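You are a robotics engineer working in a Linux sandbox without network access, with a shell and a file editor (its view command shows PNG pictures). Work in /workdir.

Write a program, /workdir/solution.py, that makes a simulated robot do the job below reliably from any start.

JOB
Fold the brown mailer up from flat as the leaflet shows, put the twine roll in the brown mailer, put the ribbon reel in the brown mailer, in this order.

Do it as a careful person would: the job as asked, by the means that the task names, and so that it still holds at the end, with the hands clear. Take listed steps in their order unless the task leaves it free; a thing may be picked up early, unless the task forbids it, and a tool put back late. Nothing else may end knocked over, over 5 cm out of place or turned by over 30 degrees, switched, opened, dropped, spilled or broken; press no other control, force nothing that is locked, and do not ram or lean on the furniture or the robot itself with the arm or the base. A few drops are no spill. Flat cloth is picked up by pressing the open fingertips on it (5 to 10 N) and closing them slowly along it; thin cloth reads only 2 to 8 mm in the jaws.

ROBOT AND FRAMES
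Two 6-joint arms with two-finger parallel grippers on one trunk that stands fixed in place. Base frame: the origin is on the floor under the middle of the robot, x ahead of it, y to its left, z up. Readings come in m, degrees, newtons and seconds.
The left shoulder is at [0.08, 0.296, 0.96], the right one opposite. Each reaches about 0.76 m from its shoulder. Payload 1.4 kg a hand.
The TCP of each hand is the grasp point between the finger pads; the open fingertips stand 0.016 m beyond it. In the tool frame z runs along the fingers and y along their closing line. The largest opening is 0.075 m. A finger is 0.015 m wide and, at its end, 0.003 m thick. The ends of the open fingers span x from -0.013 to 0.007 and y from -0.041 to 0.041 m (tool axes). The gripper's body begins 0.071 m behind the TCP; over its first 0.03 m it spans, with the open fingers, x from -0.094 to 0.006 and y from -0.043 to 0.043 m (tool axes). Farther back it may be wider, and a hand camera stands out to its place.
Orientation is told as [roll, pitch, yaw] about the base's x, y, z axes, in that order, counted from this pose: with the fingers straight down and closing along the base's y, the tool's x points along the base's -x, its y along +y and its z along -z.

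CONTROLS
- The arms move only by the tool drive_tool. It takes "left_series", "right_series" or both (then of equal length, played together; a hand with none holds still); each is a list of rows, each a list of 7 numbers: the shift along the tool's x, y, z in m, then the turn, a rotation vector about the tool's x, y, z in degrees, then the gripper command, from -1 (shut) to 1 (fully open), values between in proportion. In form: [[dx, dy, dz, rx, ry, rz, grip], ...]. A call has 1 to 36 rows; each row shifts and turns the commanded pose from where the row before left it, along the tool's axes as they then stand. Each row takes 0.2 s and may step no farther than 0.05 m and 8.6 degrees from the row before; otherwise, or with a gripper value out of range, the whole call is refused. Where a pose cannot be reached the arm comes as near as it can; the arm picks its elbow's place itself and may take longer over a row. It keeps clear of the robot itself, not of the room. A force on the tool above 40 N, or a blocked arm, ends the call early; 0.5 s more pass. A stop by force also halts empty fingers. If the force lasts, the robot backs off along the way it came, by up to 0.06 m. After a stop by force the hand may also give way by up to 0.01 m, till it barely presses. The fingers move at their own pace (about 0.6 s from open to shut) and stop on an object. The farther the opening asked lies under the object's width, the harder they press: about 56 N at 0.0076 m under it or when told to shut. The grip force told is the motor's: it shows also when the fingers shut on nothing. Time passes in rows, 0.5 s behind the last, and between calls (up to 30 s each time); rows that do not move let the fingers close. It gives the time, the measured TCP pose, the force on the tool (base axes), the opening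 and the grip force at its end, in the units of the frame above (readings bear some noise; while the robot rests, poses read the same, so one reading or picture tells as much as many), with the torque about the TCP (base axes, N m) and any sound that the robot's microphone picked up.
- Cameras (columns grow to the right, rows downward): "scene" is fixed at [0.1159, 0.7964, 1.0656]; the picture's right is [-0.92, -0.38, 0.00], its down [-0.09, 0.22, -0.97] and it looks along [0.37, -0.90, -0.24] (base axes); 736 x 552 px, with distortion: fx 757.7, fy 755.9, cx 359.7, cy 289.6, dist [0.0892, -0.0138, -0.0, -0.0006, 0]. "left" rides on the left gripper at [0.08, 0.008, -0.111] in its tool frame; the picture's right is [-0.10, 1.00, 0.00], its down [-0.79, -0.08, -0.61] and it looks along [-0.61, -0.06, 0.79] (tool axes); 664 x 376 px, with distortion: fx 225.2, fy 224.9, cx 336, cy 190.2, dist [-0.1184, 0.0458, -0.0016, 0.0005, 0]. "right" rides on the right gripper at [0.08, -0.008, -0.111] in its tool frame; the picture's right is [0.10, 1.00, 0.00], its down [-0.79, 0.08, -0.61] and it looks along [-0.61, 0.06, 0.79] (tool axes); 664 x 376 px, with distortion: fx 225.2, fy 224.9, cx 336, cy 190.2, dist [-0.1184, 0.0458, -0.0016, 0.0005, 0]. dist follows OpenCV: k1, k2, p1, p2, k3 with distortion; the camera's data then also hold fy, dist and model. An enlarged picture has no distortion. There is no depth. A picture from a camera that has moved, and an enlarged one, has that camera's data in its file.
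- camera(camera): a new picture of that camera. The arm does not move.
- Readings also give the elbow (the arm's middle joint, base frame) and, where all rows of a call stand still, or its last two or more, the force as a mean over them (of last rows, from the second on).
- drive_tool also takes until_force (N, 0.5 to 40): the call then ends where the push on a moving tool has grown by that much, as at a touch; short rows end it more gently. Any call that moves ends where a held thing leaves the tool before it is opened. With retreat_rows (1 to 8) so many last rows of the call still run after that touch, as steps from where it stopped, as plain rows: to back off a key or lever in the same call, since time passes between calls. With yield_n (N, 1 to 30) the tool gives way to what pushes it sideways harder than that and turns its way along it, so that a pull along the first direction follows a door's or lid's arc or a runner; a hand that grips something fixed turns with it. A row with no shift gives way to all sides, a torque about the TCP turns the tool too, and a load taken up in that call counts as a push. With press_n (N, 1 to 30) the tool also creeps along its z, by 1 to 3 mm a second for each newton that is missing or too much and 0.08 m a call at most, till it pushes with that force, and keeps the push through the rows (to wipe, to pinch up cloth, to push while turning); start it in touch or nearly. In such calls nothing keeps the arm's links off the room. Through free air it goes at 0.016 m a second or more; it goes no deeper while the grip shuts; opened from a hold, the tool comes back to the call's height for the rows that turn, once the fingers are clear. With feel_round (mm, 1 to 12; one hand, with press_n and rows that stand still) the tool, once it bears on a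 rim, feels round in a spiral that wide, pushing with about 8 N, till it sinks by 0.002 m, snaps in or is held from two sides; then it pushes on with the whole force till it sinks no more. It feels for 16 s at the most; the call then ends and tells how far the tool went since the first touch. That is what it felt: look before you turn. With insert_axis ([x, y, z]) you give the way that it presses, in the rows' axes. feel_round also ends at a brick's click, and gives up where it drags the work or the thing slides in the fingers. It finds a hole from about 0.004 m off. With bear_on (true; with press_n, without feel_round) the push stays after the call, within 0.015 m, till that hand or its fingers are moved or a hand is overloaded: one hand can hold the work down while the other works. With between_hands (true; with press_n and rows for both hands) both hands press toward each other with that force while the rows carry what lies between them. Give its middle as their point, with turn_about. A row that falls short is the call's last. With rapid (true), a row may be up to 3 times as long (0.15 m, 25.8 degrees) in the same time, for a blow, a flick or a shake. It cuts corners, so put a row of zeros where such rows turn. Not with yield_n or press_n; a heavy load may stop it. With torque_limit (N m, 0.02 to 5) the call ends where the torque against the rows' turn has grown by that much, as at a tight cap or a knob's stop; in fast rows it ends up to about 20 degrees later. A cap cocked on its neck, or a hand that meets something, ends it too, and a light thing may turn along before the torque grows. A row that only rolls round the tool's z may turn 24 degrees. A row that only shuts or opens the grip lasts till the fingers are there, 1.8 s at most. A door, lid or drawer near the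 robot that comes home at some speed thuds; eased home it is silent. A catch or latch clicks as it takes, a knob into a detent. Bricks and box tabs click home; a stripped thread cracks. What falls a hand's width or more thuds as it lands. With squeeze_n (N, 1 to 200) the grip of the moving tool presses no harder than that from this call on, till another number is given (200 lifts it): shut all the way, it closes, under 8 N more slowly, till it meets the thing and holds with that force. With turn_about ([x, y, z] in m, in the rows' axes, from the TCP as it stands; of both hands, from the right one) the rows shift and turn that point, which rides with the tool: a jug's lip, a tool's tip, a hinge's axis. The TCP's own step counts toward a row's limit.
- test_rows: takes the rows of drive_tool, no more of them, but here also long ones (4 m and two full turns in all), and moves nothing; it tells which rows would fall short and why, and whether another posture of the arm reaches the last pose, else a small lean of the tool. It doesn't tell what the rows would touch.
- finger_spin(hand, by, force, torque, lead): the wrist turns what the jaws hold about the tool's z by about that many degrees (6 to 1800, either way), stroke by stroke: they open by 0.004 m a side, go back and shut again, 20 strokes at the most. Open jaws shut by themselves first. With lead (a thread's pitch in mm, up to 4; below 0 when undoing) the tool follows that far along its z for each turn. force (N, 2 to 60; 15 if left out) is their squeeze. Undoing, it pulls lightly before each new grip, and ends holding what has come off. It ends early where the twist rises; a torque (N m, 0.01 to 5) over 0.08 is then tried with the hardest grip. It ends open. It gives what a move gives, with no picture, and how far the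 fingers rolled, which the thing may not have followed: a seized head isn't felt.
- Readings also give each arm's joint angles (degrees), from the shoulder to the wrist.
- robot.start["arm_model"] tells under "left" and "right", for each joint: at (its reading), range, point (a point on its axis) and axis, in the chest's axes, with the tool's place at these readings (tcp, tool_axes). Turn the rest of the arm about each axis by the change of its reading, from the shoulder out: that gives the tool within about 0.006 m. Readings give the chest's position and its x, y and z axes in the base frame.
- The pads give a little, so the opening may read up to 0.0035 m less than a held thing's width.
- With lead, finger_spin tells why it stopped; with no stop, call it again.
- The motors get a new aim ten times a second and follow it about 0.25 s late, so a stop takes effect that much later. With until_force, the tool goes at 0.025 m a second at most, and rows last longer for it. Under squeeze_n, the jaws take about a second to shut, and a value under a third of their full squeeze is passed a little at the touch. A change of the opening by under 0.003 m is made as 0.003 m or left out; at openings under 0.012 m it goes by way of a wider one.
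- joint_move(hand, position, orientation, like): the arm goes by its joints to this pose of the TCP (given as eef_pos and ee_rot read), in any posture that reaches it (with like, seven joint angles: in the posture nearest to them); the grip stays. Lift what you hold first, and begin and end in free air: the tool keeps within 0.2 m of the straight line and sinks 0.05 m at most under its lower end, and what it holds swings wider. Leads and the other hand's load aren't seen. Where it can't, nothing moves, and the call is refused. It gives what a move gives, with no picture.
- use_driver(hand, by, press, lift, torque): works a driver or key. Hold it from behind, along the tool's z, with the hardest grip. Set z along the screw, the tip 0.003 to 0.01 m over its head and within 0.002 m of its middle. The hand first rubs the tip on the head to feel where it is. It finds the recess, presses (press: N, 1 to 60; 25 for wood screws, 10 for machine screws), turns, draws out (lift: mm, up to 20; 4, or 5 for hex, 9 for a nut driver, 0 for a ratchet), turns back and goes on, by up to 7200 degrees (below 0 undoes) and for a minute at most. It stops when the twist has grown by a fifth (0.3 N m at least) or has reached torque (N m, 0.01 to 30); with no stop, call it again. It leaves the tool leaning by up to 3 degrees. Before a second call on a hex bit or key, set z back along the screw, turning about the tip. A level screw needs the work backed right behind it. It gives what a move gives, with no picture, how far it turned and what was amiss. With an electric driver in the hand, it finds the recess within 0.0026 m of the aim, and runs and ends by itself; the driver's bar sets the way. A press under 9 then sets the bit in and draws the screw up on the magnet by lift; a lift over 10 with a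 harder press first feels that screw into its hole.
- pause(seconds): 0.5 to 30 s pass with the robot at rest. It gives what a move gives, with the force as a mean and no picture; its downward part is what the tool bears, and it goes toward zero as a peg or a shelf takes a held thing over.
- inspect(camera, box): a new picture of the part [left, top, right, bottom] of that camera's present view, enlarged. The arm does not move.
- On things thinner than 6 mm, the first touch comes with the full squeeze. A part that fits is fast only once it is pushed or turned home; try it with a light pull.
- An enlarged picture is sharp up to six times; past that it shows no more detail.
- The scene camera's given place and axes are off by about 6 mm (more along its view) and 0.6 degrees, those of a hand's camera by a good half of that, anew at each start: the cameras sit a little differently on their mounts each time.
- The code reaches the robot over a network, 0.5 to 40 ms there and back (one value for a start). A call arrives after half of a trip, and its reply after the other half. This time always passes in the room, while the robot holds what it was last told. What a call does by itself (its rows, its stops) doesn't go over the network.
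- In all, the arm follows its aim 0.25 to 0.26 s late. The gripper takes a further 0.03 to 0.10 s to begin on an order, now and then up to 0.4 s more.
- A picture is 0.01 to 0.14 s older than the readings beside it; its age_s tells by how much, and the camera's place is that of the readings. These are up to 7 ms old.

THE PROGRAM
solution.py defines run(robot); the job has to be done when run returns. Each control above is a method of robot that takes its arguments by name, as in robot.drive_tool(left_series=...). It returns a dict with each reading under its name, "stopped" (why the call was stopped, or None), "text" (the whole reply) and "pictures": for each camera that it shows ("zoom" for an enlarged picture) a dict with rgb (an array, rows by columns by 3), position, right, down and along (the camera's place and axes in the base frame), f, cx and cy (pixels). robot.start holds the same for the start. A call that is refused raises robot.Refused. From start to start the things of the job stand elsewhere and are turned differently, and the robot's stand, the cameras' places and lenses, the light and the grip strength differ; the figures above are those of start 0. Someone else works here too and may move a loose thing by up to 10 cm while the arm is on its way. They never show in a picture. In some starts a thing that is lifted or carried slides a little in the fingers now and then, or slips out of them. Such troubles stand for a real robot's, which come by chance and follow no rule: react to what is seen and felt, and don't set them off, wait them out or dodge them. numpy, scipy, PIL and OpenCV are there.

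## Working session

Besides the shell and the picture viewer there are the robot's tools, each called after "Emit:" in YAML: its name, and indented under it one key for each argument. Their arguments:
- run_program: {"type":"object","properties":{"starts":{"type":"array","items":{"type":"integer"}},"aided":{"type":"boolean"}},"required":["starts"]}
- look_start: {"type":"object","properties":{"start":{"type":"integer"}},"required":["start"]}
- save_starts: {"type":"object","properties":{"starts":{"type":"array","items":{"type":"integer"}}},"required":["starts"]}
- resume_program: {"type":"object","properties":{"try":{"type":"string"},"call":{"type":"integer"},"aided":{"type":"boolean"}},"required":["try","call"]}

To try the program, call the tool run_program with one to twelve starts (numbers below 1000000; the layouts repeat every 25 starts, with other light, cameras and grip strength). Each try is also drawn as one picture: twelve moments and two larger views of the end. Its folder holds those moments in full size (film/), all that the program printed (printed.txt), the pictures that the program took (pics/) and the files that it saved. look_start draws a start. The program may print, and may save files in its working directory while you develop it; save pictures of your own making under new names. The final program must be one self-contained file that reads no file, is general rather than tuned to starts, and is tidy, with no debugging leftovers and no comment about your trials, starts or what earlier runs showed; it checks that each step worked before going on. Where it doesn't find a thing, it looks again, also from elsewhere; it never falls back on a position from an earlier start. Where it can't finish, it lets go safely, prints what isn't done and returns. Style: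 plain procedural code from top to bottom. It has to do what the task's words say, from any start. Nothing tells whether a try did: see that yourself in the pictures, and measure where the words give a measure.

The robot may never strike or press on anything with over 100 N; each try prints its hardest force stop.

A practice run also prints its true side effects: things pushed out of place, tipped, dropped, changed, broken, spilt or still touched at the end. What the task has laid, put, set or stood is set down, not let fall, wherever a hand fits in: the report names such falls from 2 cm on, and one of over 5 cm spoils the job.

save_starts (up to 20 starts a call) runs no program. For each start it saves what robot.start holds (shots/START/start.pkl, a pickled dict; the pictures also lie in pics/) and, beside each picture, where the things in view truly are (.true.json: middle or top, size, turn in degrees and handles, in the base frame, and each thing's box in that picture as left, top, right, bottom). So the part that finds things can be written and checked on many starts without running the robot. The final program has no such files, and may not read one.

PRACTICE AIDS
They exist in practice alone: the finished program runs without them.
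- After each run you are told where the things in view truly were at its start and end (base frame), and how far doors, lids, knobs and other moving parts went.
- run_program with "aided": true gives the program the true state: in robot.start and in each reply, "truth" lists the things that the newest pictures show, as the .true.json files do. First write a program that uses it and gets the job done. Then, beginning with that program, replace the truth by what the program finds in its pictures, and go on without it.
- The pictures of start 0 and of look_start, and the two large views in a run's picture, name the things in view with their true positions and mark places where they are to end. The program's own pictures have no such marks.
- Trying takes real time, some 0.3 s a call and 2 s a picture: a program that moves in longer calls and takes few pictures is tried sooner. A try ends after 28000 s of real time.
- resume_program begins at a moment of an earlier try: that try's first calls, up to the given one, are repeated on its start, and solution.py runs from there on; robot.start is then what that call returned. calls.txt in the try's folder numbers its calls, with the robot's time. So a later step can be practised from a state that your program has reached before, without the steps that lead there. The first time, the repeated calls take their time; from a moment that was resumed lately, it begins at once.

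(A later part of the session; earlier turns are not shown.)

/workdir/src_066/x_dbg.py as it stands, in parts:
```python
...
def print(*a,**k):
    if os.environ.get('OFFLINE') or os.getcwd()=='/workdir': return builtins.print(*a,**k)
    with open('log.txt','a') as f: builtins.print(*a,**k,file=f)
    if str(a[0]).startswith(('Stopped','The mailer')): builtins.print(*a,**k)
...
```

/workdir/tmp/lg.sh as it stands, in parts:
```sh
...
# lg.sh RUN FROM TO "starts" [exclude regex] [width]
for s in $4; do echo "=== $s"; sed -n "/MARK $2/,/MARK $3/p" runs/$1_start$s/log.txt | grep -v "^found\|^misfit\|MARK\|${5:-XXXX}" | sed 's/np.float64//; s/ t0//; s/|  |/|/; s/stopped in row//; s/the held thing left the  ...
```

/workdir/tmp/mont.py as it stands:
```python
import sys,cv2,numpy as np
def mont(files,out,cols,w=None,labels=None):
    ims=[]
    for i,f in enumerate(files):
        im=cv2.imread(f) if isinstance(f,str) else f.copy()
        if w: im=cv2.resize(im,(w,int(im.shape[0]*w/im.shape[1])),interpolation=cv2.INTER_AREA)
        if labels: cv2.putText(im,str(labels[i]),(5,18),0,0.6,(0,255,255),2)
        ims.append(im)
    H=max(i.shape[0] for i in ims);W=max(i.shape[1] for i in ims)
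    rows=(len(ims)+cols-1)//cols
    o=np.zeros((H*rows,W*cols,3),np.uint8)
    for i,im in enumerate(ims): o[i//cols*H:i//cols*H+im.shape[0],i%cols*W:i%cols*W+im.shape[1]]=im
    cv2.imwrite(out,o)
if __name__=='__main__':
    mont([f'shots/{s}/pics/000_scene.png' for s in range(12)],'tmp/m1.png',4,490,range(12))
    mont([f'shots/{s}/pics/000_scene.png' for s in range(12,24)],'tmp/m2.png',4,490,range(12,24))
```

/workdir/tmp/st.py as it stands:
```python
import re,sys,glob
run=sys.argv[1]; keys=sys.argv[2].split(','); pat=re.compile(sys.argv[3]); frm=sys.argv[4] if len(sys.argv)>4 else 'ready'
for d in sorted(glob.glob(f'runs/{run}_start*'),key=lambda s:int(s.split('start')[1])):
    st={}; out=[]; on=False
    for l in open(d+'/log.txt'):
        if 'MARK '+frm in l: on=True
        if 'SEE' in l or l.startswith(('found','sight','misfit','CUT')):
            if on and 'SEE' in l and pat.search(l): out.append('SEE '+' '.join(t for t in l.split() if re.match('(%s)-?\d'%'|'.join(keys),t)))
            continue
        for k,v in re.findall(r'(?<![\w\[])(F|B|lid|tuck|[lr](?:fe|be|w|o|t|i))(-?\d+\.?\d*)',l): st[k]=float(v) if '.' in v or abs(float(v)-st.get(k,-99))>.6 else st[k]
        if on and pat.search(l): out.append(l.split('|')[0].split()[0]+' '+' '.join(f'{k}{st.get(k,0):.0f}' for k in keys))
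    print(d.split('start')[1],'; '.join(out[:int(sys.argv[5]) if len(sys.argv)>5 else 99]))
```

```bash
cd /workdir; sed -n '/MARK ears/,$p' runs/066_start106/log.txt | grep -v "^  shut\|let up" | sed 's/  */ /g; s/np.float64//' | cut -c1-140 | head -90
```

```text
== MARK ears call 452 t 723.5
 SEE26 left [447, -28] -92 d[-1,-2,-1] y-1.0 236 0.99 F90/76 tuck23 B62 lid-4 ri19 li16
 around | | M[1,2,-1] y1 t0 l:[36,87,34] f[-2,0,0]
 on ear w2.1 | lbe89 | l:[37,85,33] f[1,-1,-1]
 swung | B83 | l:[24,85,25] f[2,-2,4]
clamp w2.1 | | l:[20,86,20] f[1,-2,14]
unpin | | M[1,2,0] y1 t0 
== MARK clamped call 470 t 751.0
 SEE27 right [449, -32] -91 d[3,0,-1] y-0.7 218 0.95 F90/76 tuck22 B88/84 lid-7 ri18 li15
 upright 1.5 F92.7 B84.0 lfe98.7 lbe87.9 lt0.7 li14.5 rfe97.0 rbe85.8 rt0.7 | | M[-2,2,0] y2 t0 r:[-59,-75,39] f[-4,-2,2]
 upright 2.5 lbe87.3 | | M[-2,3,0] y2 t0 r:[-56,-76,38] f[-5,-2,2]
straight F86.4 ri17.1 | | M[-2,3,0] y3 t0 r:[-95,-148,68] f[-5,4,0]
 SEE28 right [451, -33] -89 d[3,-1,-1] y0.3 220 0.96 F91/86 tuck22 B86 lid-5 ri18 li15
 (-101, (3.9000000000000004)) w36 [-103. 8.] | | M[-3,1,0] y-0 t0 
 (-96, 24) w36 [-98. 24.] | ro4 rt2 ri21 | 
 (-76, 32) w30 [-79. 31.] | ro9 rt5 ri27 | 
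 deep w24.7 d-3.2 x4.0 | lbe90 ro20 rt4 ri19 | M[-6,-3,0] y-2 t0 
 deep w14.8 d-1.2 x4.0 | ro22 | M[-6,-3,0] y-3 t0 
 deep w14.8 d0.7 x6.6 | | M[-7,-3,0] y-3 t0 
 clamped w2.5 d2.3 | rt10 ri10 | M[-7,-4,0] y-3 t0 r:[-10,-45,24] f[-2,-1,6]
 roll 22 48 w2.9 | ro18 rt13 ri12 | r:[-11,-49,20] f[1,2,0]
 roll 10 45 w3.2 | ro6 rt24 ri17 | M[-7,-5,-1] y-4 t0 r:[-12,-51,8] f[1,2,2]
 roll 6 32 w3.2 | lbe92 ro2 rt39 | M[-8,-5,-1] y-4 t0 r:[-13,-50,4] f[0,0,5]
 roll 5 18 w3.4 | rt54 | r:[-14,-49,3] f[0,0,6]
 roll 4 4 w3.6 | ro-0 rt66 ri19 | r:[-14,-48,4] f[-1,0,7]
 roll 3 -8 w3.8 | rt76 ri21 | r:[-14,-46,4] f[-7,-3,10]
 roll 3 -16 w3.6 | rt84 | r:[-14,-46,5] f[-5,-3,7]
 lifted w3.0 | ro29 rt59 ri10 | M[-7,-3,1] y-3 t1 r:[-6,-40,36] f[2,0,-2]
top | ro11 rt47 ri17 | M[-6,-3,0] y-3 t0 r:[-16,-50,99] f[-5,-4,-2]
 SEE29 right [449, -31] -93 d[4,1,-1] y-0.2 206 0.93 F88 tuck22 B90/85 lid-7 ri16 li15 ro11 rt49
 (-62, (5.0)) w75 [-63. 8.] | | M[-4,-1,0] y0 t0 
 (-50, (5.0)) w75 [-52. 8.] | | 
 (-44, 17) w75 [-47. 14.] | ro15 | 
 (-36, 28) w75 [-39. 25.] | ro26 | M[-5,-2,1] y0 t2 
 (-22, 37) w75 [-24. 37.] | ro43 | M[-6,-3,4] y-1 t5 
 (-2, 39) w75 [-5. 36.] | B87 lbe94 ro69 | M[-8,-7,1] y-3 t2 
 (-2, 38) w62 [-11. 28.] | ro43 rt67 ri35 | M[-13,-6,1] y-4 t2 
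 (-2, 37) w58 [-8. 30.] | ro50 ri45 | M[-13,-5,0] y-3 t0 
 (-2, 36) w55 [-4. 34.] | ro64 rt46 ri73 | M[-12,-4,0] y-3 t0 
 (-2, 34) w52 [ 3. 37.] | F92 rfe125 rbe88 ro79 rt14 ri104 | M[-12,-3,1] y-2 t1 
 (-2, 25) w52 [ 3. 35.] | rt10 ri109 | M[-12,-3,0] y-2 t0 
 eased w15.6 g5 rfe72.2 ro57.1 rt30.8 ri23.0 | | M[-12,-2,-1] y-1 t0 
 eased w15.6 g5 | | 
 eased w15.6 g4 | | 
 eased w15.6 g5 | | 
 down 9 w16.0 g7 B86.5 rfe71.0 ro55.1 rt33.1 | | r:[-13,-11,29] f[-4,-3,21]
 down 15 w16.1 g7 rfe70.4 ro54.2 rt35.0 ri21.8 | | r:[-14,-11,26] f[-6,-4,26]
 again lbe93.0 rfe80.8 ro51.2 rt40.2 ri20.0 | | M[-12,-1,-1] y-1 t0 r:[-8,-13,32] f[1,-1,4]
 eased w2.9 g6 lbe92.0 rfe88.8 ro88.4 rt1.8 ri-2.0 | | M[-11,1,-1] y0 t0 
 down 9 w2.9 g6 | | r:[-5,9,40] f[-8,-3,25]
 down 15 w2.9 g6 | | r:[-8,10,35] f[-6,-1,28]
 again rbe85.9 ro53.1 rt34.1 ri6.9 | | M[-11,2,-1] y1 t0 r:[-4,-13,34] f[-3,-3,4]
 eased w7.0 g3 rbe87.4 ro74.7 rt16.0 ri0.5 | | 
 down 9 w2.9 g6 rbe89.2 ro87.7 rt2.3 ri-1.7 | | M[-12,2,-1] y1 t0 r:[-4,9,39] f[-7,-5,24]
 down 15 w2.9 g7 | | r:[-7,9,34] f[-5,-1,27]
 again B87.1 rbe85.9 ro56.6 rt31.8 ri6.2 | | M[-12,3,-1] y1 t0 r:[-3,-11,35] f[-1,-2,4]
 eased w2.7 g25 lbe91.4 rt0.8 ri2.6 | | M[-11,3,-1] y1 t0 
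CUT None ["an: row 1 (row 1: the arm can't take that pose from this posture; short by 0.0 m and 3.0 degrees)"]
 eased w4.4 g3 ro84.0 rt6.0 ri4.2 | | M[-12,3,0] y1 t0 
CUT stopped in row 9 (right hand): the force on the tool passed its limit []
CUT stopped in row 4 (left hand): the arm was blocked; the commanded pose []
 down 9 w3.4 g7 lbe88.5 ro87.4 rt0.9 ri2.9 | | M[-10,1,0] y3 t0 r:[3,7,47] f[-1,-1,1]
 down 15 w3.8 g6 ro86.7 ri4.4 | | M[-10,1,-1] y4 t0 r:[-5,7,33] f[-5,-4,27]
closed 0 | lbe91 rfe82 ro56 rt25 ri19 | M[-12,-3,0] y1 t0 
 SEE30 right [448, -24] -92 d[5,1,-1] y0.1 170 0.94 F88/70 tuck21 B88 lid-3 ri65/19 li15 ro44 rt45/19
 SEE31 right [446, -21] -91 d[2,-1,-1] y0.6 161 0.89 F88 tuck21 B87 lid-1 ri65/19 li15 ro44 rt45/19
 (-62, (12.0)) w75 [-63. 14.] | rbe86 ro44 rt19 | M[-2,1,0] y-1 t0 
 (-50, (12.0)) w75 [-50. 13.] | | 
 (-44, 17) w75 [-43. 16.] | | 
 (-36, 28) w75 [-32. 30.] | | 
 (-22, 37) w75 [-16. 42.] | ro68 | M[-2,0,0] y-1 t0 
 (-2, 39) w75 [-1. 41.] | lbe93 rfe88 rbe89 ro85 | M[-5,-3,0] y-3 t0 
 (-2, 38) w69 [ 2. 46.] | rfe90 ro90 rt6 | M[-5,-3,-1] y-3 t0 
CUT stopped in row 5 (right hand): the held thing left the tool; the comma []
 (-2, 37) w43 [-9. 34.] | rbe86 ro62 rt14 ri22 | M[-8,-7,0] y-4 t0 
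 (-2, 36) w35 [-2. 31.] | ro71 rt17 | 
 (-2, 34) w34 [-5. 34.] | rbe88 ro77 rt22 ri28 | M[-9,-7,-1] y-4 t0 
 (-2, 25) w34 [-5. 32.] | ro75 ri30 | 
 eased w35.3 g6 ro59.5 rt32.3 | | M[-9,-8,-1] y-5 t0 
 eased w35.7 g7 | | 
 eased w35.7 g6 | | 
 eased w35.7 g6 | | 
 down 9 w36.7 g9 B86.6 rfe92.2 ro55.9 rt35.5 ri41.4 | | r:[-13,-3,19] f[-2,-3,16]
 down 15 w37.0 g8 rfe92.8 ri42.4 | | r:[-14,-2,16] f[-1,-2,19]
 again rfe93.6 ro56.8 rt33.9 ri43.0 | | M[-9,-8,0] y-5 t0 r:[-10,-3,22] f[-1,-3,0]
 eased w35.9 g6 ro59.6 rt34.8 ri34.8 | | M[-10,-9,-1] y-7 t0 
 eased w35.9 g7 | | 
 eased w35.9 g7 B87.2 | | 
 eased w35.9 g7 | | 
 down 9 w37.2 g7 rfe94.8 ro54.8 rt37.2 ri40.5 | | r:[-14,-3,16] f[-2,-3,15]
```

```bash
cd /workdir; cat > tmp/rs.py <<'E'
import re,sys,glob
for d in sorted(sum([glob.glob(f'runs/{r}_start*') for r in sys.argv[1].split(',')],[])):
    st={}; M='0'; out=[]; side='r'; n=0
    for l in open(d+'/log.txt'):
        if 'MARK right' in l: side='l'
        if 'SEE' in l or l.startswith(('found','sight','misfit','CUT')): continue
        for k,v in re.findall(r'(?<![\w\[])(F|B|lid|tuck|[lr](?:fe|be|w|o|t|i))(-?\d+\.?\d*)',l): st[k]=float(v)
        m=re.search(r'M\[(-?\d+),(-?\d+),(-?\d+)\] y(-?\d+) t(\d+)',l)
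        if m: M=f'{m.group(1)}t{m.group(5)}'
        g=lambda k:f"{st.get(side+k,0):.0f}"
        if l.startswith('  (-62'): out=[f"{d[5:]} {side} B{st['B']:.0f} be{g('be')} fe{g('fe')} o{g('o')}t{g('t')}i{g('i')} M{M}"]
        if l.startswith(('  (-22, 37)','  (-2, 39)','  (-2, 38)','  (-2, 37)')):
            w=re.search(r'w(\d+) \[\s*(-?\d+)\.\s+(-?\d+)',l)
            out.append(f"w{w.group(1)} [{w.group(2)},{w.group(3)}] o{g('o')} M{M}")
        if l.startswith('closed') and out: print(' | '.join(out),l[:8]); out=[]
E
python3 tmp/rs.py 062,066 | sed 's/_start/:/; s/w75 //g' | grep " r "; echo;  python3 tmp/rs.py 066 | sed 's/_start/:/; s/w75 //g' | grep " l "
```

```text
062:50 r B86 be83 fe96 o14t46i15 M-4t0 | [-23,37] o53 M-5t3 | [-3,39] o81 M-6t0 | w55 [-1,38] o81 M-7t0 | w46 [-0,37] o81 M-7t0 closed 1
062:52 r B92 be86 fe96 o12t54i11 M-2t0 | [-27,39] o52 M-2t0 | [-7,41] o78 M-2t0 | w58 [-5,39] o80 M-3t0 | w45 [-3,40] o83 M-3t0 closed 0
062:52 r B92 be88 fe90 o52t55i64 M-5t0 | [-16,42] o68 M-5t0 | [-4,41] o83 M-5t0 | w53 [-2,37] o84 M-3t1 | w44 [-2,34] o84 M-3t0 closed 0
062:52 r B92 be88 fe90 o52t53i66 M-3t0 | [-17,43] o69 M-3t0 | [-3,41] o86 M-3t0 | w51 [-0,38] o86 M-3t0 | w44 [-0,34] o86 M-3t0 closed 0
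062:53 r B86 be86 fe96 o14t46i18 M-4t0 | [-22,39] o55 M-4t3 | [1,42] o89 M-5t0 | w54 [0,39] o85 M-7t0 | w46 [1,35] o85 M-8t0 closed 1
062:54 r B88 be84 fe94 o12t51i12 M-2t0 | [-23,38] o56 M-2t1 | [-0,42] o87 M-3t0 | w54 [-1,36] o82 M-6t0 | w46 [0,35] o85 M-6t0 closed 1
062:55 r B79 be85 fe95 o12t47i15 M-4t0 | [-22,39] o50 M-6t6 | [0,41] o84 M-6t1 | w57 [1,37] o82 M-8t1 | w45 [2,37] o87 M-8t1 closed 0
062:55 r B82 be85 fe90 o52t47i66 M-6t0 | [-15,45] o73 M-6t0 | [0,43] o90 M-3t0 | w52 [1,39] o87 M-5t1 | w44 [-3,30] o75 M-6t1 closed 0
062:57 r B87 be86 fe97 o11t53i14 M-3t0 | [-25,33] o45 M-2t3 | [-4,35] o79 M-3t0 | w62 [-2,36] o82 M-4t1 | w46 [2,37] o86 M-5t0 closed 1
062:58 r B86 be85 fe98 o14t47i15 M-3t0 | [-24,39] o55 M-4t3 | [-2,42] o86 M-5t0 | w57 [-2,38] o81 M-7t0 | w45 [-1,35] o84 M-8t0 closed 1
062:64 r B88 be84 fe94 o13t36i22 M-4t0 | [-21,40] o55 M-6t1 | [-0,44] o83 M-7t0 | w57 [-1,41] o80 M-7t0 | w44 [1,38] o83 M-8t0 closed 1
062:65 r B89 be85 fe95 o12t46i19 M-3t0 | [-22,36] o54 M-4t1 | [-0,39] o87 M-5t0 | w54 [1,36] o84 M-8t0 | w45 [1,34] o82 M-8t0 closed 1
062:67 r B88 be87 fe95 o11t53i13 M-4t0 | [-25,36] o50 M-5t3 | [-2,40] o87 M-5t0 | w57 [-1,37] o85 M-7t0 | w46 [1,36] o85 M-8t0 closed 1
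062:73 r B89 be83 fe97 o11t48i15 M-3t0 | [-24,36] o55 M-4t1 | [-4,37] o79 M-6t0 | w58 [-1,36] o79 M-7t0 | w46 [2,37] o84 M-8t0 closed 1
062:74 r B89 be69 fe100 o1t48i17 M-2t1 | [-41,17] o11 M-10t1 | [-26,12] o11 M-25t0 | w62 [-23,11] o9 M-28t0 | w45 [-22,13] o9 M-29t0 closed 0
062:74 r B91 be73 fe100 o-0t54i17 M-1t0 | [-50,13] o8 M-5t0 | [-35,6] o6 M-14t0 | w56 [-33,6] o6 M-14t0 | w44 [-33,6] o9 M-15t0 closed 0
062:74 r B91 be76 fe100 o-0t54i17 M-1t0 | [-55,9] o4 M-1t0 | [-44,6] o6 M-5t0 | w67 [-43,6] o6 M-5t0 | w45 [-41,7] o9 M-7t0 closed 0
066:101 r B84 be88 fe96 o12t45i19 M-3t0 | [-23,37] o52 M-4t3 | [-2,41] o87 M-5t0 | w52 [-0,38] o84 M-8t0 | w46 [2,36] o86 M-8t0 closed 1
066:106 r B84 be86 fe97 o11t47i17 M-4t0 | [-24,37] o43 M-6t5 | [-5,36] o69 M-8t2 | w62 [-11,28] o43 M-13t2 | w58 [-8,30] o50 M-13t0 closed 0
066:106 r B87 be86 fe82 o44t19i19 M-2t0 | [-16,42] o68 M-2t0 | [-1,41] o85 M-5t0 | w69 [2,46] o90 M-5t0 | w43 [-9,34] o62 M-8t0 closed 0
066:106 r B88 be86 fe96 o42t18i22 M-3t0 | [-17,44] o68 M-2t0 | [-1,42] o90 M-2t0 | w72 [-1,44] o90 M-2t0 | w44 [-12,25] o58 M-3t0 closed 0
066:106 r B85 be86 fe90 o33t30i42 M-3t0 | [-16,45] o69 M-3t0 | [0,43] o90 M-4t0 | w59 [-0,37] o88 M-5t0 | w44 [1,38] o88 M-5t0 closed 0
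066:109 r B88 be84 fe93 o14t48i14 M-5t0 | w74 [-22,40] o57 M-6t2 | w74 [-1,42] o86 M-6t0 | w54 [0,39] o84 M-9t0 | w44 [-2,37] o83 M-10t0 closed 1
066:110 r B85 be86 fe94 o12t52i13 M-3t0 | w74 [-22,37] o52 M-4t3 | w74 [1,42] o88 M-5t0 | w52 [0,35] o82 M-7t0 | w46 [1,36] o82 M-7t0 closed 1
066:111 r B85 be85 fe97 o13t50i14 M-3t0 | [-25,38] o46 M-4t4 | [-4,39] o78 M-5t0 | w52 [0,39] o81 M-7t1 | w43 [1,38] o81 M-7t0 closed 0
066:111 r B87 be86 fe87 o51t57i47 M-2t0 | w74 [-17,44] o66 M-3t0 | w74 [-0,42] o86 M-4t0 | w57 [-2,39] o84 M-6t0 | w44 [-2,33] o74 M-7t0 closed 1
066:112 r B83 be82 fe96 o13t46i15 M-3t0 | [-20,38] o58 M-4t3 | [1,39] o87 M-5t0 | w61 [0,36] o82 M-7t1 | w45 [1,36] o84 M-8t0 closed 1
066:116 r B85 be84 fe94 o12t48i17 M-6t0 | [-23,36] o49 M-9t4 | [-3,38] o77 M-10t0 | w54 [-1,37] o79 M-11t0 | w45 [1,36] o79 M-12t0 closed 1
066:118 r B85 be86 fe98 o12t50i13 M-4t0 | [-25,36] o47 M-5t3 | [-2,38] o82 M-6t0 | w54 [-0,36] o82 M-8t0 | w46 [1,36] o84 M-8t0 closed 1
066:119 r B82 be85 fe96 o12t50i13 M-2t0 | [-22,37] o53 M-4t4 | [0,38] o87 M-5t0 | w54 [1,36] o83 M-7t0 | w46 [1,36] o83 M-8t0 closed 1
066:120 r B87 be89 fe98 o12t52i15 M-2t0 | w74 [-23,36] o50 M-3t4 | w74 [1,38] o86 M-6t0 | w57 [0,35] o81 M-9t0 | w45 [2,36] o83 M-9t0 closed 0
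066:120 r B89 be90 fe90 o52t54i65 M0t3 | [-18,43] o71 M0t3 | [-0,41] o90 M-3t0 | w54 [-0,37] o86 M-5t0 | w43 [-4,31] o76 M-6t0 closed 1

066:101 l B88 be87 fe96 o13t56i13 M1t0 | [-22,38] o60 M1t0 | [-2,41] o88 M1t0 | w60 [-2,35] o88 M1t0 | w45 [-1,35] o88 M2t0 closed 1
066:109 l B88 be87 fe97 o11t52i15 M1t0 | [-24,37] o52 M1t1 | [-1,41] o89 M1t0 | w58 [-2,36] o89 M1t1 | w43 [-0,35] o90 M1t0 closed 1
066:110 l B87 be88 fe96 o13t53i13 M0t1 | [-23,37] o56 M1t1 | [-0,41] o90 M1t1 | w57 [-2,37] o90 M2t0 | w44 [-1,35] o90 M2t0 closed 1
066:111 l B90 be79 fe95 o10t54i14 M1t1 | [-22,39] o59 M0t1 | [-1,41] o90 M0t1 | w54 [-2,38] o90 M0t1 | w46 [-1,34] o90 M0t1 closed 1
066:112 l B87 be90 fe96 o11t54i16 M2t0 | [-26,38] o50 M2t1 | [-3,43] o86 M2t0 | w54 [-2,40] o86 M2t0 | w46 [-2,37] o86 M2t0 closed 1
066:116 l B87 be90 fe95 o11t48i16 M2t0 | [-25,39] o50 M2t1 | [-3,43] o86 M2t1 | w56 [-3,38] o86 M2t1 | w44 [-1,37] o90 M2t0 closed 1
066:118 l B87 be86 fe99 o12t54i12 M2t0 | [-23,38] o55 M2t1 | [-0,42] o90 M2t1 | w54 [-1,36] o90 M2t1 | w46 [-1,33] o90 M2t0 closed 1
066:119 l B88 be88 fe100 o12t55i15 M2t0 | [-26,40] o53 M2t1 | w74 [-3,45] o87 M2t0 | w54 [-3,38] o87 M2t1 | w44 [-2,35] o89 M2t0 closed 1
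066:120 l B90 be85 fe96 o13t50i15 M2t0 | [-24,37] o54 M2t1 | [-2,41] o87 M2t0 | w57 [-1,37] o87 M2t0 | w46 [-1,35] o89 M2t0 closed 1
```

```bash
cd /workdir; for s in 111 120; do echo == $s; sed -n '/^top/,/MARK right/p' runs/066_start$s/log.txt | awk '/MARK right/{exit} {print}' | grep -v "^  (\|let up\|shut 12\|shut 25" | sed 's/  */ /g; s/np.float64//' | cut -c1-130 | head -48; done
```

```text
== 111
top | rt50 ri14 | M[-5,-4,0] y-3 t0 r:[-18,-48,100] f[-1,-1,-3]
 SEE35 right [452, -22] -92 d[3,2,-1] y-0.5 217 0.95 F89/86 tuck17 B87 lid-7 ri13 li17 ro14 rt52
 shut 7 w19.7 B86.7 lbe94.5 lo1.1 rfe115.8 rbe90.2 ro90.5 rt77.9 ri38.9 | | r:[13,14,51] f[-1,-1,7]
 eased w0.0 g11 rfe90.1 ro82.9 rt86.9 ri24.7 | | 
 eased w0.0 g13 rt85.9 ri28.7 | | 
 eased w0.0 g15 rfe88.2 ro81.3 rt82.7 ri33.0 | | 
 eased w0.0 g20 ro80.4 rt81.0 ri34.6 | | 
 down 9 w0.0 g21 rfe89.2 rbe89.3 ro88.5 rt89.3 ri68.1 | | M[-7,-8,-1] y-4 t0 r:[2,25,24] f[0,3,8]
 down 15 w0.0 g20 rt98.0 ri58.0 | | r:[-1,27,19] f[3,5,12]
 again B87.3 lbe92.8 rt93.0 ri68.6 | | M[-2,-7,0] y-3 t0 r:[-1,26,34] f[0,3,-1]
 shut 7 w0.0 rt86.9 | | M[-2,-6,0] y-2 t0 r:[-1,20,33] f[0,1,0]
 eased w0.0 g17 lbe91.3 rt84.7 ri71.1 | | M[1,-6,0] y-1 t0 
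 eased w0.0 g16 lbe90.7 rt83.5 | | M[1,-5,0] y-1 t0 
 eased w0.0 g22 lbe89.7 rt82.3 ri72.8 | | M[2,-4,0] y0 t0 
 eased w0.0 g16 lbe88.9 ri74.2 | | M[3,-2,0] y1 t0 
 down 9 w0.0 g16 rt93.2 ri67.0 | | M[3,-2,-1] y1 t0 r:[-12,18,14] f[2,4,7]
 down 15 w0.0 g16 rt98.1 ri60.7 | | M[3,-3,-1] y1 t0 r:[-16,20,9] f[3,5,11]
 again lbe83.2 rt87.0 ri73.8 | | M[8,6,0] y6 t0 r:[-7,16,28] f[-1,2,-2]
 shut 7 w0.0 lbe82.6 ro87.6 rt82.9 ri67.3 | | M[8,7,0] y7 t0 r:[-6,12,29] f[0,2,2]
 eased w0.0 g18 lbe82.0 rt82.2 ri68.1 | | M[9,9,0] y8 t0 
 eased w0.0 g19 lbe81.2 | | M[9,10,0] y8 t0 
 eased w0.0 g18 lbe80.4 rt81.3 ri67.1 | | M[10,11,0] y9 t0 
 eased w0.0 g19 F85.0 rt79.8 ri66.2 | | M[10,12,0] y10 t0 
 down 9 w0.0 g19 F81.6 ro88.3 rt81.0 ri74.1 | | M[10,12,-1] y10 t0 r:[-4,11,17] f[1,2,8]
 down 15 w0.0 g19 | | r:[-6,10,15] f[2,2,15]
 again lbe79.1 rt79.2 ri78.9 | | M[11,14,0] y11 t0 r:[-4,12,29] f[-1,1,-2]
 shut 7 w0.0 rt78.0 ri68.4 | | r:[-6,10,29] f[0,1,1]
 eased w0.0 g16 lbe78.4 ri67.8 | | M[11,15,0] y11 t0 
 eased w0.0 g18 rt77.1 ri68.4 | | 
 eased w0.0 g17 F81.0 lbe77.7 ro87.6 rt76.4 ri67.6 | | M[12,16,0] y12 t0 
 eased w0.0 g18 rt75.8 | | 
 down 9 w0.0 g18 F80.2 ri74.2 | | M[12,16,-1] y12 t0 r:[-1,12,20] f[2,2,9]
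 down 15 w0.0 g18 rt75.2 ri75.7 | | r:[-2,11,16] f[2,2,12]
closed 0 | rfe87 ro51 rt57 ri47 | M[13,18,0] y13 t0 
 SEE36 right [469, -35] -79 d[0,0,0] y-0.4 216 0.94 F91/80 tuck19 B88 lid-7 ri62/47 li17 ro49 rt44/57
 SEE37 right [471, -37] -78 d[2,2,0] y0.0 187 0.92 F91 tuck18 B88 lid-6 ri64/47 li17 ro51 rt44/57
 SEE38 right [472, -37] -78 d[2,2,0] y-0.1 182 0.91 F90 tuck18 B88 lid-6 ri64/47 li17 ro51 rt43/57
CUT stopped in row 5 (right hand): the held thing left the tool; the comma []
CUT stopped in row 4 (left hand): the arm was blocked; the commanded pose []
 shut 7 w19.7 lbe79.4 rfe119.1 rbe89.9 ro90.4 rt48.0 ri70.7 | | r:[20,19,53] f[-2,2,8]
 shut 45 w8.7 rt69.1 ri110.1 | | r:[17,14,47] f[1,2,5]
 eased w10.7 g6 ro89.3 rt72.4 ri101.0 | | 
 eased w11.6 g4 | | 
 eased w12.2 g3 | | 
 eased w9.3 g31 ro89.9 rt69.9 ri110.1 | | M[-13,-7,-1] y-3 t0 
 down 9 w9.0 g31 rt71.1 ri109.0 | | M[-13,-7,-1] y-2 t0 r:[4,14,32] f[-4,2,17]
 down 15 w9.0 g31 lbe79.4 | | r:[1,13,30] f[-3,2,22]
 again ro89.1 rt74.4 ri97.4 | | M[-13,-6,-1] y-2 t0 r:[3,14,29] f[0,1,-1]
== 120
top | rt52 ri15 | r:[-16,-48,98] f[1,1,-2]
 SEE39 right [452, -15] -91 d[2,1,-1] y-0.5 227 0.96 F89/87 tuck20 B90 lid-10/-7 ri13 li17 ro13 rt53
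CUT stopped in row 6 (right hand): the held thing left the tool; the comma []
 shut 7 w19.8 B91.2 lbe96.2 lo0.9 rfe89.6 rbe89.4 ro88.8 rt90.6 ri72.0 | | r:[-5,13,25] f[1,3,1]
 shut 45 w9.3 lbe95.0 ro89.9 rt70.2 ri109.9 | | M[-8,-7,-1] y-3 t0 r:[-3,10,26] f[2,2,-1]
 eased w9.7 g7 rt69.6 | | M[-8,-7,0] y-3 t0 
 down 9 w10.2 g6 | | M[-7,-7,-1] y-3 t0 r:[-5,8,17] f[0,1,9]
 down 15 w10.6 g5 rt70.4 | | r:[-12,9,3] f[4,4,7]
 again rt69.6 ri108.3 | | r:[-12,7,18] f[0,1,-3]
 shut 7 w10.6 ri110.3 | | r:[-12,8,18] f[1,2,1]
 eased w9.6 g18 | | M[-6,-6,0] y-2 t0 
 eased w9.5 g18 lbe93.7 | | 
 eased w9.6 g8 | | M[-6,-5,0] y-2 t0 
 down 9 w10.0 g4 lbe93.1 | | M[-6,-5,-1] y-2 t0 r:[-13,7,11] f[0,2,8]
 down 15 w10.0 g5 | | r:[-18,7,1] f[2,3,10]
 again ri107.6 | | M[-5,-5,-1] y-2 t0 r:[-13,6,18] f[6,4,-4]
 shut 7 w9.9 ri110.5 | | r:[-13,6,18] f[2,2,0]
 down 9 w9.2 g25 | | M[-5,-5,-1] y-1 t0 r:[-14,7,13] f[-1,0,11]
 down 15 w9.2 g24 | | r:[-16,7,11] f[-1,1,17]
 again lbe92.4 ri108.7 | | M[-5,-4,0] y-1 t0 r:[-12,4,18] f[1,1,-2]
 shut 7 w9.7 rt70.2 ri109.9 | | r:[-13,6,17] f[1,2,-1]
 down 9 w8.9 g37 | | M[-5,-4,-1] y-1 t0 r:[-14,6,13] f[-1,1,11]
 down 15 w8.9 g37 | | r:[-17,6,11] f[-2,1,17]
closed 0 | | 
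 SEE40 right [450, -11] -93 d[2,2,-1] y-0.5 180 0.95 F88 tuck20 B92 lid-9 ri95 li17 ro91 rt85/70
 on top | ri106 | M[-2,-2,-1] y1 t0 r:[-10,19,55] f[4,-1,-2]
 seat 8 ri105.7 | | r:[-10,18,52] f[-1,-1,10]
 seat 16 rt71.1 | | r:[-11,16,49] f[1,0,16]
seated | | 
 swung | lbe90 | M[0,0,2] y1 t3 l:[19,86,26] f[-3,1,3]
clamp w2.1 | ro52 rt54 ri65 | l:[14,86,21] f[0,0,17]
 SEE41 right [450, -12] -93 d[1,0,0] y0.2 180 0.93 F90/87 tuck20 B89 lid-10 ri66 li16 ro51 rt46/54
CUT stopped in row 5 (right hand): the held thing left the tool; the comma []
CUT stopped in row 1 (right hand): the held thing left the tool; the comma []
 shut 7 w9.5 B90.0 lbe94.1 rt71.9 ri108.3 | | M[-6,-5,0] y-3 t0 r:[-5,7,21] f[3,4,0]
 eased w11.5 g3 rt70.7 ri106.0 | | M[-6,-4,-1] y-3 t0 
 eased w11.2 g3 ri106.8 | | 
 eased w10.8 g4 lbe93.5 ri107.6 | | M[-5,-4,-1] y-3 t0 
 eased w9.6 g5 rt72.7 | | M[-5,-4,0] y-3 t0 
 down 9 w10.2 g5 rt80.6 ri99.8 | | M[-5,-4,-1] y-3 t0 r:[-7,6,13] f[-1,1,8] heard: click
closed 1 | | M[-5,-4,0] y-3 t0 
 SEE42 right [449, -9] -96 d[2,2,0] y-0.4 179 0.94 F88 tuck20 B91 lid-8 ri95 li17 ro91 rt85/80
 on top | rt84 ri95 | M[-2,-2,0] y0 t0 r:[-8,22,59] f[-4,-1,5]
 seat 8 rbe89.4 rt87.2 ri92.0 | | M[-2,-2,-1] y0 t0 r:[-11,18,51] f[0,0,8]
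 seat 16 rt94.9 ri84.3 | | r:[-14,18,45] f[2,0,14]
seated | | M[-2,-2,0] y0 t0 
clamp wall w8.9 | F89 ri87 | M[-3,-2,-1] y0 t0 r:[-7,3,14] f[-3,-1,19]
unpin | lbe85 | 
```

```bash
cd /workdir; for s in 101 109 110 112 116 118 119; do echo "== $s $(sed -n '/MARK clamped/,/MARK left/p' runs/066_start$s/log.txt | grep -E "shut 45|eased|down|again|closed|CUT" | sed 's/ [A-Za-z]*[0-9]*\.[0-9] *\( [lrFB][a-z]*[0-9.]*\)*  *|.*heard/ CLICK/; s/|.*//; s/ [lrFB][a-z]*[0-9][0-9.]*//g; s/  */ /g; s/CUT stopped in row . (\(.\)[a-z]* hand): the \([a-z]*\).*/CUT\1\2/' | tr '\n' ';')"; done; python3 tmp/st.py 066 rbe,lbe,B 'back ear' ajar 4 2>/dev/null; grep -h "ear seen" runs/066_start*/log.txt | awk '{printf "%s%s %s/%s; ",substr($3,1,1),substr($4,1,1),$6,$7}'
```

```text
== 101  shut 45 w9.0 ; eased w10.8 g3 ; eased w10.1 g3 ; down 9 w10.3 g3 CLICK: click;closed 1 ; shut 45 w17.7 ; shut 45 w16.6 ; shut 45 w15.0 ; shut 45 w8.5 ; eased w11.5 g4 ; eased w11.7 g2 ; eased w11.5 g4 ; eased w11.0 g4 ; down 9 w11.3 g4 ; down 15 w11.5 g6 ; again ; down 9 w9.4 g7 CLICK: click;closed 1 ;
== 109  shut 45 w9.2 ; eased w10.6 g3 ; eased w10.6 g6 ; eased w10.6 g6 ; eased w10.6 g5 ; down 9 w10.9 g6 ; down 15 w9.2 g34 CLICK: click;closed 1 ; shut 45 w17.4 ; shut 45 w16.5 ; shut 45 w14.6 ; shut 45 w8.7 ; eased w11.5 g5 ; eased w11.2 g3 ; eased w9.2 g6 ; down 9 w9.5 g7 CLICK: click;closed 1 ;
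== 110  shut 45 w9.0 ; eased w10.8 g4 ; eased w10.8 g5 ; eased w11.2 g5 ; eased w11.0 g4 ; down 9 w11.0 g5 ; down 15 w11.2 g5 ; again ; down 9 w9.9 g4 CLICK: click;closed 1 ; shut 45 w17.1 ; shut 45 w14.8 ; shut 45 w8.6 ; eased w13.1 g2 ; eased w13.9 g3 ; eased w13.9 g3 ; eased w13.0 g3 ; down 9 w13.1 g4 ; down 15 w13.1 g5 ; again ; eased w8.8 g27 ; eased w8.8 g25 ; eased w9.0 g24 ; eased w9.0 g23 CLICK: click;closed 1 ;
== 112  shut 45 w9.2 ; eased w10.2 g4 ; down 9 w10.6 g7 CLICK: click;closed 1 ; shut 45 w15.5 ; eased w9.2 g5 ; down 9 w9.2 g7 CLICK: click;closed 1 ;
== 116  shut 45 w9.1 ; eased w11.2 g6 ; eased w11.8 g3 ; eased w11.6 g4 ; eased w11.2 g4 ; down 9 w11.6 g5 ; down 15 w9.9 g7 CLICK: click;closed 1 ; shut 45 w8.6 ; eased w9.7 g2 ; down 9 w8.7 g33 ; down 15 w8.7 g33 ; again ; eased w8.9 g25 CLICK: click; eased w8.9 g28 ; eased w9.3 g8 ;closed 1 ;
== 118 CUTrheld; shut 45 w9.0 ; eased w9.6 g8 ; down 9 w9.9 g4 CLICK: click;closed 1 ; shut 45 w16.8 ; shut 45 w8.7 ; eased w9.3 g8 ; down 9 w9.3 g6 CLICK: click;closed 1 ;
== 119  shut 45 w9.0 ; eased w10.6 g4 ; eased w11.0 g2 ; eased w10.8 g4 ; eased w10.2 g4 ; down 9 w10.4 g4 CLICK: click;closed 1 ; shut 45 w17.8 ; shut 45 w15.0 ; shut 45 w8.6 ; eased w9.6 g2 ; down 9 w8.8 g32 ; down 15 w8.8 g32 ; again ; down 9 w8.8 g35 ; down 15 w8.8 g35 ; again ;closed 1 ;
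101 right rbe89 lbe1 B62; ear rbe89 lbe1 B62; left rbe89 lbe87 B62; ear rbe89 lbe87 B62
106 right rbe86 lbe0 B62; ear rbe86 lbe0 B62; left rbe86 lbe87 B61; ear rbe86 lbe87 B61
109 right rbe84 lbe0 B62; ear rbe84 lbe0 B62; left rbe84 lbe87 B63; ear rbe84 lbe87 B63
110 right rbe86 lbe0 B62; ear rbe86 lbe0 B62; left rbe86 lbe88 B63; ear rbe86 lbe88 B63
111 right rbe86 lbe1 B62; ear rbe86 lbe1 B62; left rbe86 lbe86 B63; ear rbe86 lbe86 B63
112 right rbe82 lbe0 B62; ear rbe82 lbe0 B62; left rbe82 lbe90 B61; ear rbe82 lbe90 B61
113 
116 right rbe84 lbe0 B62; ear rbe84 lbe0 B62; left rbe84 lbe90 B63; ear rbe84 lbe90 B63
118 right rbe86 lbe1 B63; ear rbe86 lbe1 B63; left rbe86 lbe86 B63; ear rbe86 lbe86 B63
119 right rbe85 lbe0 B62; ear rbe85 lbe0 B62; left rbe85 lbe88 B60; ear rbe85 lbe88 B60
120 right rbe89 lbe0 B64; ear rbe89 lbe0 B64; left rbe89 lbe85 B63; ear rbe89 lbe85 B63
121 
rb 0.61/0.22; rf 1.0/0.54; lb 0.36/0.18; lf 0.72/0.55; rb 0.56/0.29; rf 0.99/0.54; lb 0.42/0.18; lf 0.93/0.46; rb 0.61/0.3; rf 0.96/0.47; lb 0.56/0.29; lf 0.82/0.43; rb 0.67/0.21; rf 1.0/0.58; lb 0.45/0.24; lf 0.82/0.45; rb 0.67/0.27; rf 1.0/0.53; lb 0.61/0.32; lf 0.78/0.51; rb 0.67/0.3; rf 0.98/0.56; lb 0.66/0.26; lf 0.99/0.52; rb 0.5/0.12; rf 0.94/0.5; lb 0.54/0.18; lf 0.67/0.38; rb 0.61/0.2; rf 0.94/0.38; lb 0.34/0.06; lf 0.66/0.48; rb 0.61/0.43; rf 0.99/0.46; lb 0.34/0.2; lf 0.79/0.51; rb 0.61/0.35; rf 1.0/0.45; lb 0.35/0.06; lf 0.62/0.46; 
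```

```bash
cd /workdir; for s in 111 118 112 ; do echo == $s; sed -n '/^top/,/MARK right/p' runs/066_start$s/log.txt | awk '/MARK right/{exit} {print}' | grep  "^  (-2\|shut 7\|CUT" | sed 's/  */ /g; s/np.float64//' | cut -c1-130 | head -9; done;  sed -n '/SEE38/,/shut 7/p' runs/066_start111/log.txt | sed 's/  */ /g; s/np.float64//' | cut -c1-130; cat > tmp/rs2.py <<'E'
import re,sys,glob
for d in sorted(sum([glob.glob(f'runs/{r}_start*') for r in sys.argv[1].split(',')],[])):
    st={}; M='0'; out=[]; side='r'; n=0
    for l in open(d+'/log.txt'):
        if 'MARK right' in l: side='l'
        if 'SEE' in l or l.startswith(('found','sight','misfit','CUT')): continue
        for k,v in re.findall(r'(?<![\w\[])(F|B|lid|tuck|[lr](?:fe|be|w|o|t|i))(-?\d+\.?\d*)',l): st[k]=float(v)
        g=lambda k:f"{st.get(side+k,0):.0f}"
        if l.startswith('  (-62'): out=[f"{d[5:]} {side} fe{g('fe')}"]
        if l.startswith(('  (-2, 37)','  (-2, 36)','  (-2, 34)','  (-2, 25)')):
            w=re.search(r'w(\d+) \[\s*(-?\d+)\.\s+(-?\d+)',l)
            out.append(f"w{w.group(1)} [{w.group(2)},{w.group(3)}] {g('o')}/{g('t')}/{g('i')} fe{g('fe')}")
        if l.startswith('closed') and out: print(' | '.join(out),l[7:8]); out=[]
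E
python3 tmp/rs2.py 062,066 | sed 's/_start/:/; s/w75 //g' | grep " r " | grep -v ":74\|:106"
```

```text
== 111
 (-22, 37) w75 [-25. 38.] | B90 ro46 | M[-4,-4,4] y-1 t4 
 (-2, 39) w75 [-4. 39.] | B86 lbe93 rbe88 ro78 | M[-5,-6,0] y-3 t0 
 (-2, 38) w52 [ 0. 39.] | lbe95 ro81 | M[-7,-8,1] y-4 t1 
 (-2, 37) w43 [ 1. 38.] | rt70 ri22 | M[-7,-8,0] y-4 t0 
 (-2, 36) w36 [ 0. 39.] | rfe103 rt83 ri28 | 
 (-2, 34) w28 [ 4. 48.] | rfe119 rbe90 ro90 rt75 ri40 | M[-7,-7,-1] y-4 t0 
 (-2, 25) w28 [ 3. 46.] | rbe92 | 
 shut 7 w19.7 B86.7 lbe94.5 lo1.1 rfe115.8 rbe90.2 ro90.5 rt77.9 ri38.9 | | r:[13,14,51] f[-1,-1,7]
 shut 7 w0.0 rt86.9 | | M[-2,-6,0] y-2 t0 r:[-1,20,33] f[0,1,0]
== 118
 (-22, 37) w75 [-25. 36.] | ro47 | M[-5,-1,3] y-1 t3 
 (-2, 39) w75 [-2. 38.] | lbe93 rbe88 ro82 | M[-6,-2,0] y-2 t0 
 (-2, 38) w54 [-0. 36.] | B87 lbe94 | M[-8,-4,0] y-4 t0 
 (-2, 37) w46 [ 1. 36.] | ro84 rt69 ri18 | M[-8,-5,0] y-4 t0 
 (-2, 36) w34 [ 1. 38.] | rfe100 rt84 ri29 | 
CUT stopped in row 5 (right hand): the held thing left the tool; the comma []
 (-2, 34) w26 [ 5. 40.] | lbe93 rfe92 ro89 rt98 ri35 | M[-9,-4,0] y-3 t0 
 (-2, 25) w26 [ 1. 22.] | rfe89 ri61 | 
 shut 7 w19.1 B87.0 lbe92.7 lo0.9 rfe89.3 rbe89.3 ro88.7 rt87.6 ri76.6 | | M[-9,-4,-1] y-3 t0 r:[-8,13,23] f[3,2,1]
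== 112
 (-22, 37) w75 [-20. 38.] | rbe85 ro58 | M[-4,-1,3] y-1 t3 
 (-2, 39) w75 [ 1. 39.] | B84 rbe89 ro87 | M[-5,-2,0] y-2 t0 
 (-2, 38) w61 [ 0. 36.] | lbe96 ro82 | M[-7,-5,0] y-4 t1 
 (-2, 37) w45 [ 1. 36.] | ro84 rt63 ri20 | M[-8,-5,0] y-5 t0 
 (-2, 36) w36 [ 0. 38.] | rt81 ri26 | M[-8,-6,0] y-5 t0 
 (-2, 34) w26 [ 3. 39.] | rfe95 ro88 rt92 ri43 | M[-8,-5,-1] y-5 t0 
 (-2, 25) w25 [ 1. 28.] | rfe89 rt94 ri58 | M[-8,-5,0] y-5 t0 
 shut 7 w18.5 B84.3 lbe96.2 lo1.0 rfe89.4 rbe89.3 ro88.8 rt89.9 ri73.1 | | M[-8,-5,-1] y-5 t0 r:[-4,12,26] f[1,3,1]
 SEE38 right [472, -37] -78 d[2,2,0] y-0.1 182 0.91 F90 tuck18 B88 lid-6 ri64/47 li17 ro51 rt43/57
 (-62, (12.0)) w74 [-64. 19.] | rbe86 | M[-2,-2,0] y0 t0 
 (-50, (12.0)) w74 [-52. 16.] | | 
 (-44, 17) w74 [-44. 21.] | | 
 (-36, 28) w74 [-33. 34.] | | 
 (-22, 37) w74 [-17. 44.] | rbe87 ro66 | M[-3,-2,0] y0 t0 
 (-2, 39) w74 [-0. 42.] | rfe88 rbe89 ro86 | M[-4,-4,0] y-2 t0 
 (-2, 38) w57 [-2. 39.] | lbe80 ro84 | M[-6,-6,0] y-3 t0 
 (-2, 37) w44 [-2. 33.] | ro74 rt60 | M[-7,-8,0] y-4 t0 
CUT stopped in row 5 (right hand): the held thing left the tool; the comma []
CUT stopped in row 4 (left hand): the arm was blocked; the commanded pose []
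 (-2, 36) w35 [ 2. 44.] | rfe94 ro76 ri52 | M[-14,-6,0] y-2 t0 
 (-2, 34) w29 [10. 48.] | rfe124 ro90 rt51 ri64 | M[-14,-6,-1] y-2 t0 
 (-2, 25) w29 [ 9. 46.] | rfe122 rt48 ri69 | 
 shut 7 w19.7 lbe79.4 rfe119.1 rbe89.9 ro90.4 rt48.0 ri70.7 | | r:[20,19,53] f[-2,2,8]
062:50 r fe96 | w46 [-0,37] 81/63/22 fe96 | w37 [-0,39] 81/79/28 fe96 | w27 [5,44] 90/79/42 fe110 | w27 [0,23] 89/98/57 fe89 1
062:52 r fe96 | w45 [-3,40] 83/64/21 fe96 | w35 [-2,40] 85/76/35 fe96 | w26 [-0,47] 87/87/39 fe89 | w26 [4,26] 90/99/52 fe89 0
062:52 r fe90 | w44 [-2,34] 84/55/64 fe90 | w35 [-1,34] 84/50/76 fe90 | w25 [-1,35] 87/53/96 fe90 | w26 [-1,23] 87/58/99 fe90 0
062:52 r fe90 | w44 [-0,34] 86/53/66 fe90 | w33 [1,32] 88/48/82 fe90 | w27 [1,35] 88/51/95 fe90 | w27 [-2,23] 88/56/101 fe90 0
062:53 r fe96 | w46 [1,35] 85/64/25 fe96 | w36 [1,39] 83/81/32 fe96 | w25 [3,39] 88/98/42 fe89 | w25 [1,27] 88/98/56 fe89 1
062:54 r fe94 | w46 [0,35] 85/69/17 fe94 | w34 [1,37] 85/89/23 fe94 | w26 [3,39] 89/98/37 fe91 | w26 [0,26] 89/98/54 fe90 1
062:55 r fe95 | w45 [2,37] 87/67/20 fe95 | w34 [2,40] 87/77/34 fe95 | w28 [0,42] 87/74/61 fe95 | w25 [1,27] 88/72/84 fe91 0
062:55 r fe90 | w44 [-3,30] 75/47/66 fe90 | w34 [1,39] 81/45/82 fe90 | w27 [1,34] 88/60/93 fe90 | w27 [-4,19] 89/68/101 fe90 0
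062:57 r fe97 | w46 [2,37] 86/67/20 fe97 | w36 [1,37] 86/88/26 fe97 | w28 [1,38] 88/98/38 fe90 | w25 [1,29] 88/98/52 fe90 1
062:58 r fe98 | w45 [-1,35] 84/64/22 fe98 | w34 [1,39] 84/83/29 fe98 | w25 [3,38] 88/98/38 fe91 | w25 [2,25] 88/98/55 fe89 1
062:64 r fe94 | w44 [1,38] 83/56/30 fe94 | w35 [1,41] 83/74/36 fe94 | w27 [2,38] 87/87/52 fe89 | w27 [1,23] 89/98/60 fe89 1
062:65 r fe95 | w45 [1,34] 82/64/28 fe95 | w35 [2,36] 84/74/44 fe99 | w26 [2,36] 88/90/53 fe89 | w26 [0,24] 88/98/58 fe89 1
062:67 r fe95 | w46 [1,36] 85/69/18 fe95 | w34 [1,38] 85/88/25 fe95 | w26 [2,39] 88/98/39 fe90 | w26 [-0,24] 88/98/56 fe90 1
062:73 r fe97 | w46 [2,37] 84/63/20 fe97 | w34 [2,37] 84/82/32 fe99 | w27 [3,37] 88/96/43 fe89 | w27 [1,26] 88/98/55 fe89 1
066:101 r fe96 | w46 [2,36] 86/63/27 fe96 | w35 [3,39] 87/79/33 fe96 | w26 [3,37] 87/97/44 fe89 | w26 [-1,23] 89/97/62 fe89 1
066:109 r fe93 | w44 [-2,37] 83/68/22 fe93 | w36 [-1,38] 83/84/29 fe93 | w25 [4,38] 88/98/40 fe89 | w25 [3,26] 88/98/55 fe89 1
066:110 r fe94 | w46 [1,36] 82/71/19 fe94 | w34 [-0,38] 82/83/34 fe94 | w27 [2,37] 88/98/40 fe89 | w27 [1,26] 88/98/54 fe89 1
066:111 r fe97 | w43 [1,38] 81/70/22 fe97 | w36 [0,39] 81/83/28 fe103 | w28 [4,48] 90/75/40 fe119 | w28 [3,46] 90/75/40 fe119 0
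066:111 r fe87 | w44 [-2,33] 74/60/47 fe88 | w35 [2,44] 76/60/52 fe94 | w29 [10,48] 90/51/64 fe124 | w29 [9,46] 90/48/69 fe122 1
066:112 r fe96 | w45 [1,36] 84/63/20 fe96 | w36 [0,38] 84/81/26 fe96 | w26 [3,39] 88/92/43 fe95 | w25 [1,28] 88/94/58 fe89 1
066:116 r fe94 | w45 [1,36] 79/65/24 fe94 | w37 [1,37] 79/82/32 fe95 | w27 [6,44] 90/72/50 fe114 | w26 [2,27] 89/98/56 fe89 1
066:118 r fe98 | w46 [1,36] 84/69/18 fe98 | w34 [1,38] 84/84/29 fe100 | w26 [5,40] 89/98/35 fe92 | w26 [1,22] 89/98/61 fe89 1
066:119 r fe96 | w46 [1,36] 83/68/19 fe96 | w34 [0,39] 83/85/27 fe96 | w26 [1,40] 88/94/42 fe90 | w26 [1,28] 88/94/60 fe90 1
066:120 r fe98 | w45 [2,36] 83/70/21 fe98 | w33 [3,39] 87/80/33 fe106 | w27 [4,40] 89/98/36 fe89 | w27 [-2,25] 89/98/61 fe89 0
066:120 r fe90 | w43 [-4,31] 76/54/65 fe90 | w33 [-1,37] 80/51/74 fe96 | w26 [1,34] 87/68/83 fe89 | w26 [-1,20] 89/76/90 fe89 1
```

```bash
cd /workdir; ls runs/066_start121/pics | head -80 | tr '\n' ' '; python3 tmp/zm.py 066_start121 'pics/*' 4 480 >/dev/null 2>&1; cat tmp/zm.py
```

```text
000_left.json 000_left.png 000_right.json 000_right.png 000_scene.json 000_scene.png 003_scene.json 003_scene.png 004_scene.json 004_scene.png 007_left.json 007_left.png 012_left.json 012_left.png 016_left.json 016_left.png 020_left.json 020_left.png 024_left.json 024_left.png 027_left.json 027_left.png 032_left.json 032_left.png 036_left.json 036_left.png 040_left.json 040_left.png 044_left.json 044_left.png 050_right.json 050_right.png 055_right.json 055_right.png 060_right.json 060_right.png 064_right.json 064_right.png 069_right.json 069_right.png 074_right.json 074_right.png 078_right.json 078_right.png 083_right.json 083_right.png 086_right.json 086_right.png 090_right.json 090_right.png 094_right.json 094_right.png 097_right.json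 097_right.png 100_scene.json 100_scene.png 105_left.json 105_left.png 109_left.json 109_left.png 115_right.json 115_right.png 120_right.json 120_right.png 126_right.json 126_right.png 129_right.json 129_right.png 141_right.json 141_right.png 148_right.json 148_right.png 153_left.json 153_left.png 159_right.json 159_right.png 164_left.json 164_left.png 171_right.json 171_right.png import sys,glob,cv2,numpy as np
sys.path.insert(0,'/workdir/tmp')
from mont import mont
run=sys.argv[1] if len(sys.argv)>1 and sys.argv[1]!='-' else sorted(glob.glob('/workdir/runs/*'),key=lambda s:int(s.split('/')[-1].split('_')[0]))[-1]
if not run.startswith('/'): run=glob.glob(f'/workdir/runs/{run}*')[0]
pat=sys.argv[2] if len(sys.argv)>2 else '*'
cols=int(sys.argv[3]) if len(sys.argv)>3 else 4
w=int(sys.argv[4]) if len(sys.argv)>4 else 490
f=[x for x in sorted(glob.glob(f'{run}/pics/{pat}.png')) if '/000_' not in x] if '/' not in pat else sorted(glob.glob(f'{run}/{pat}.png'))
if len(sys.argv)>5: f=eval('f['+sys.argv[5]+']')
ims=[]
for x in f:
    im=cv2.imread(x).astype(float); g=np.log(0.45)/np.log(max(im.mean(),10)/255); ims.append((255*(im/255)**min(g,1)).astype(np.uint8))
mont(ims,'/workdir/tmp/m1.png',cols,w,[x.split('/')[-1][:-4] for x in f]); print(run,len(f))
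```

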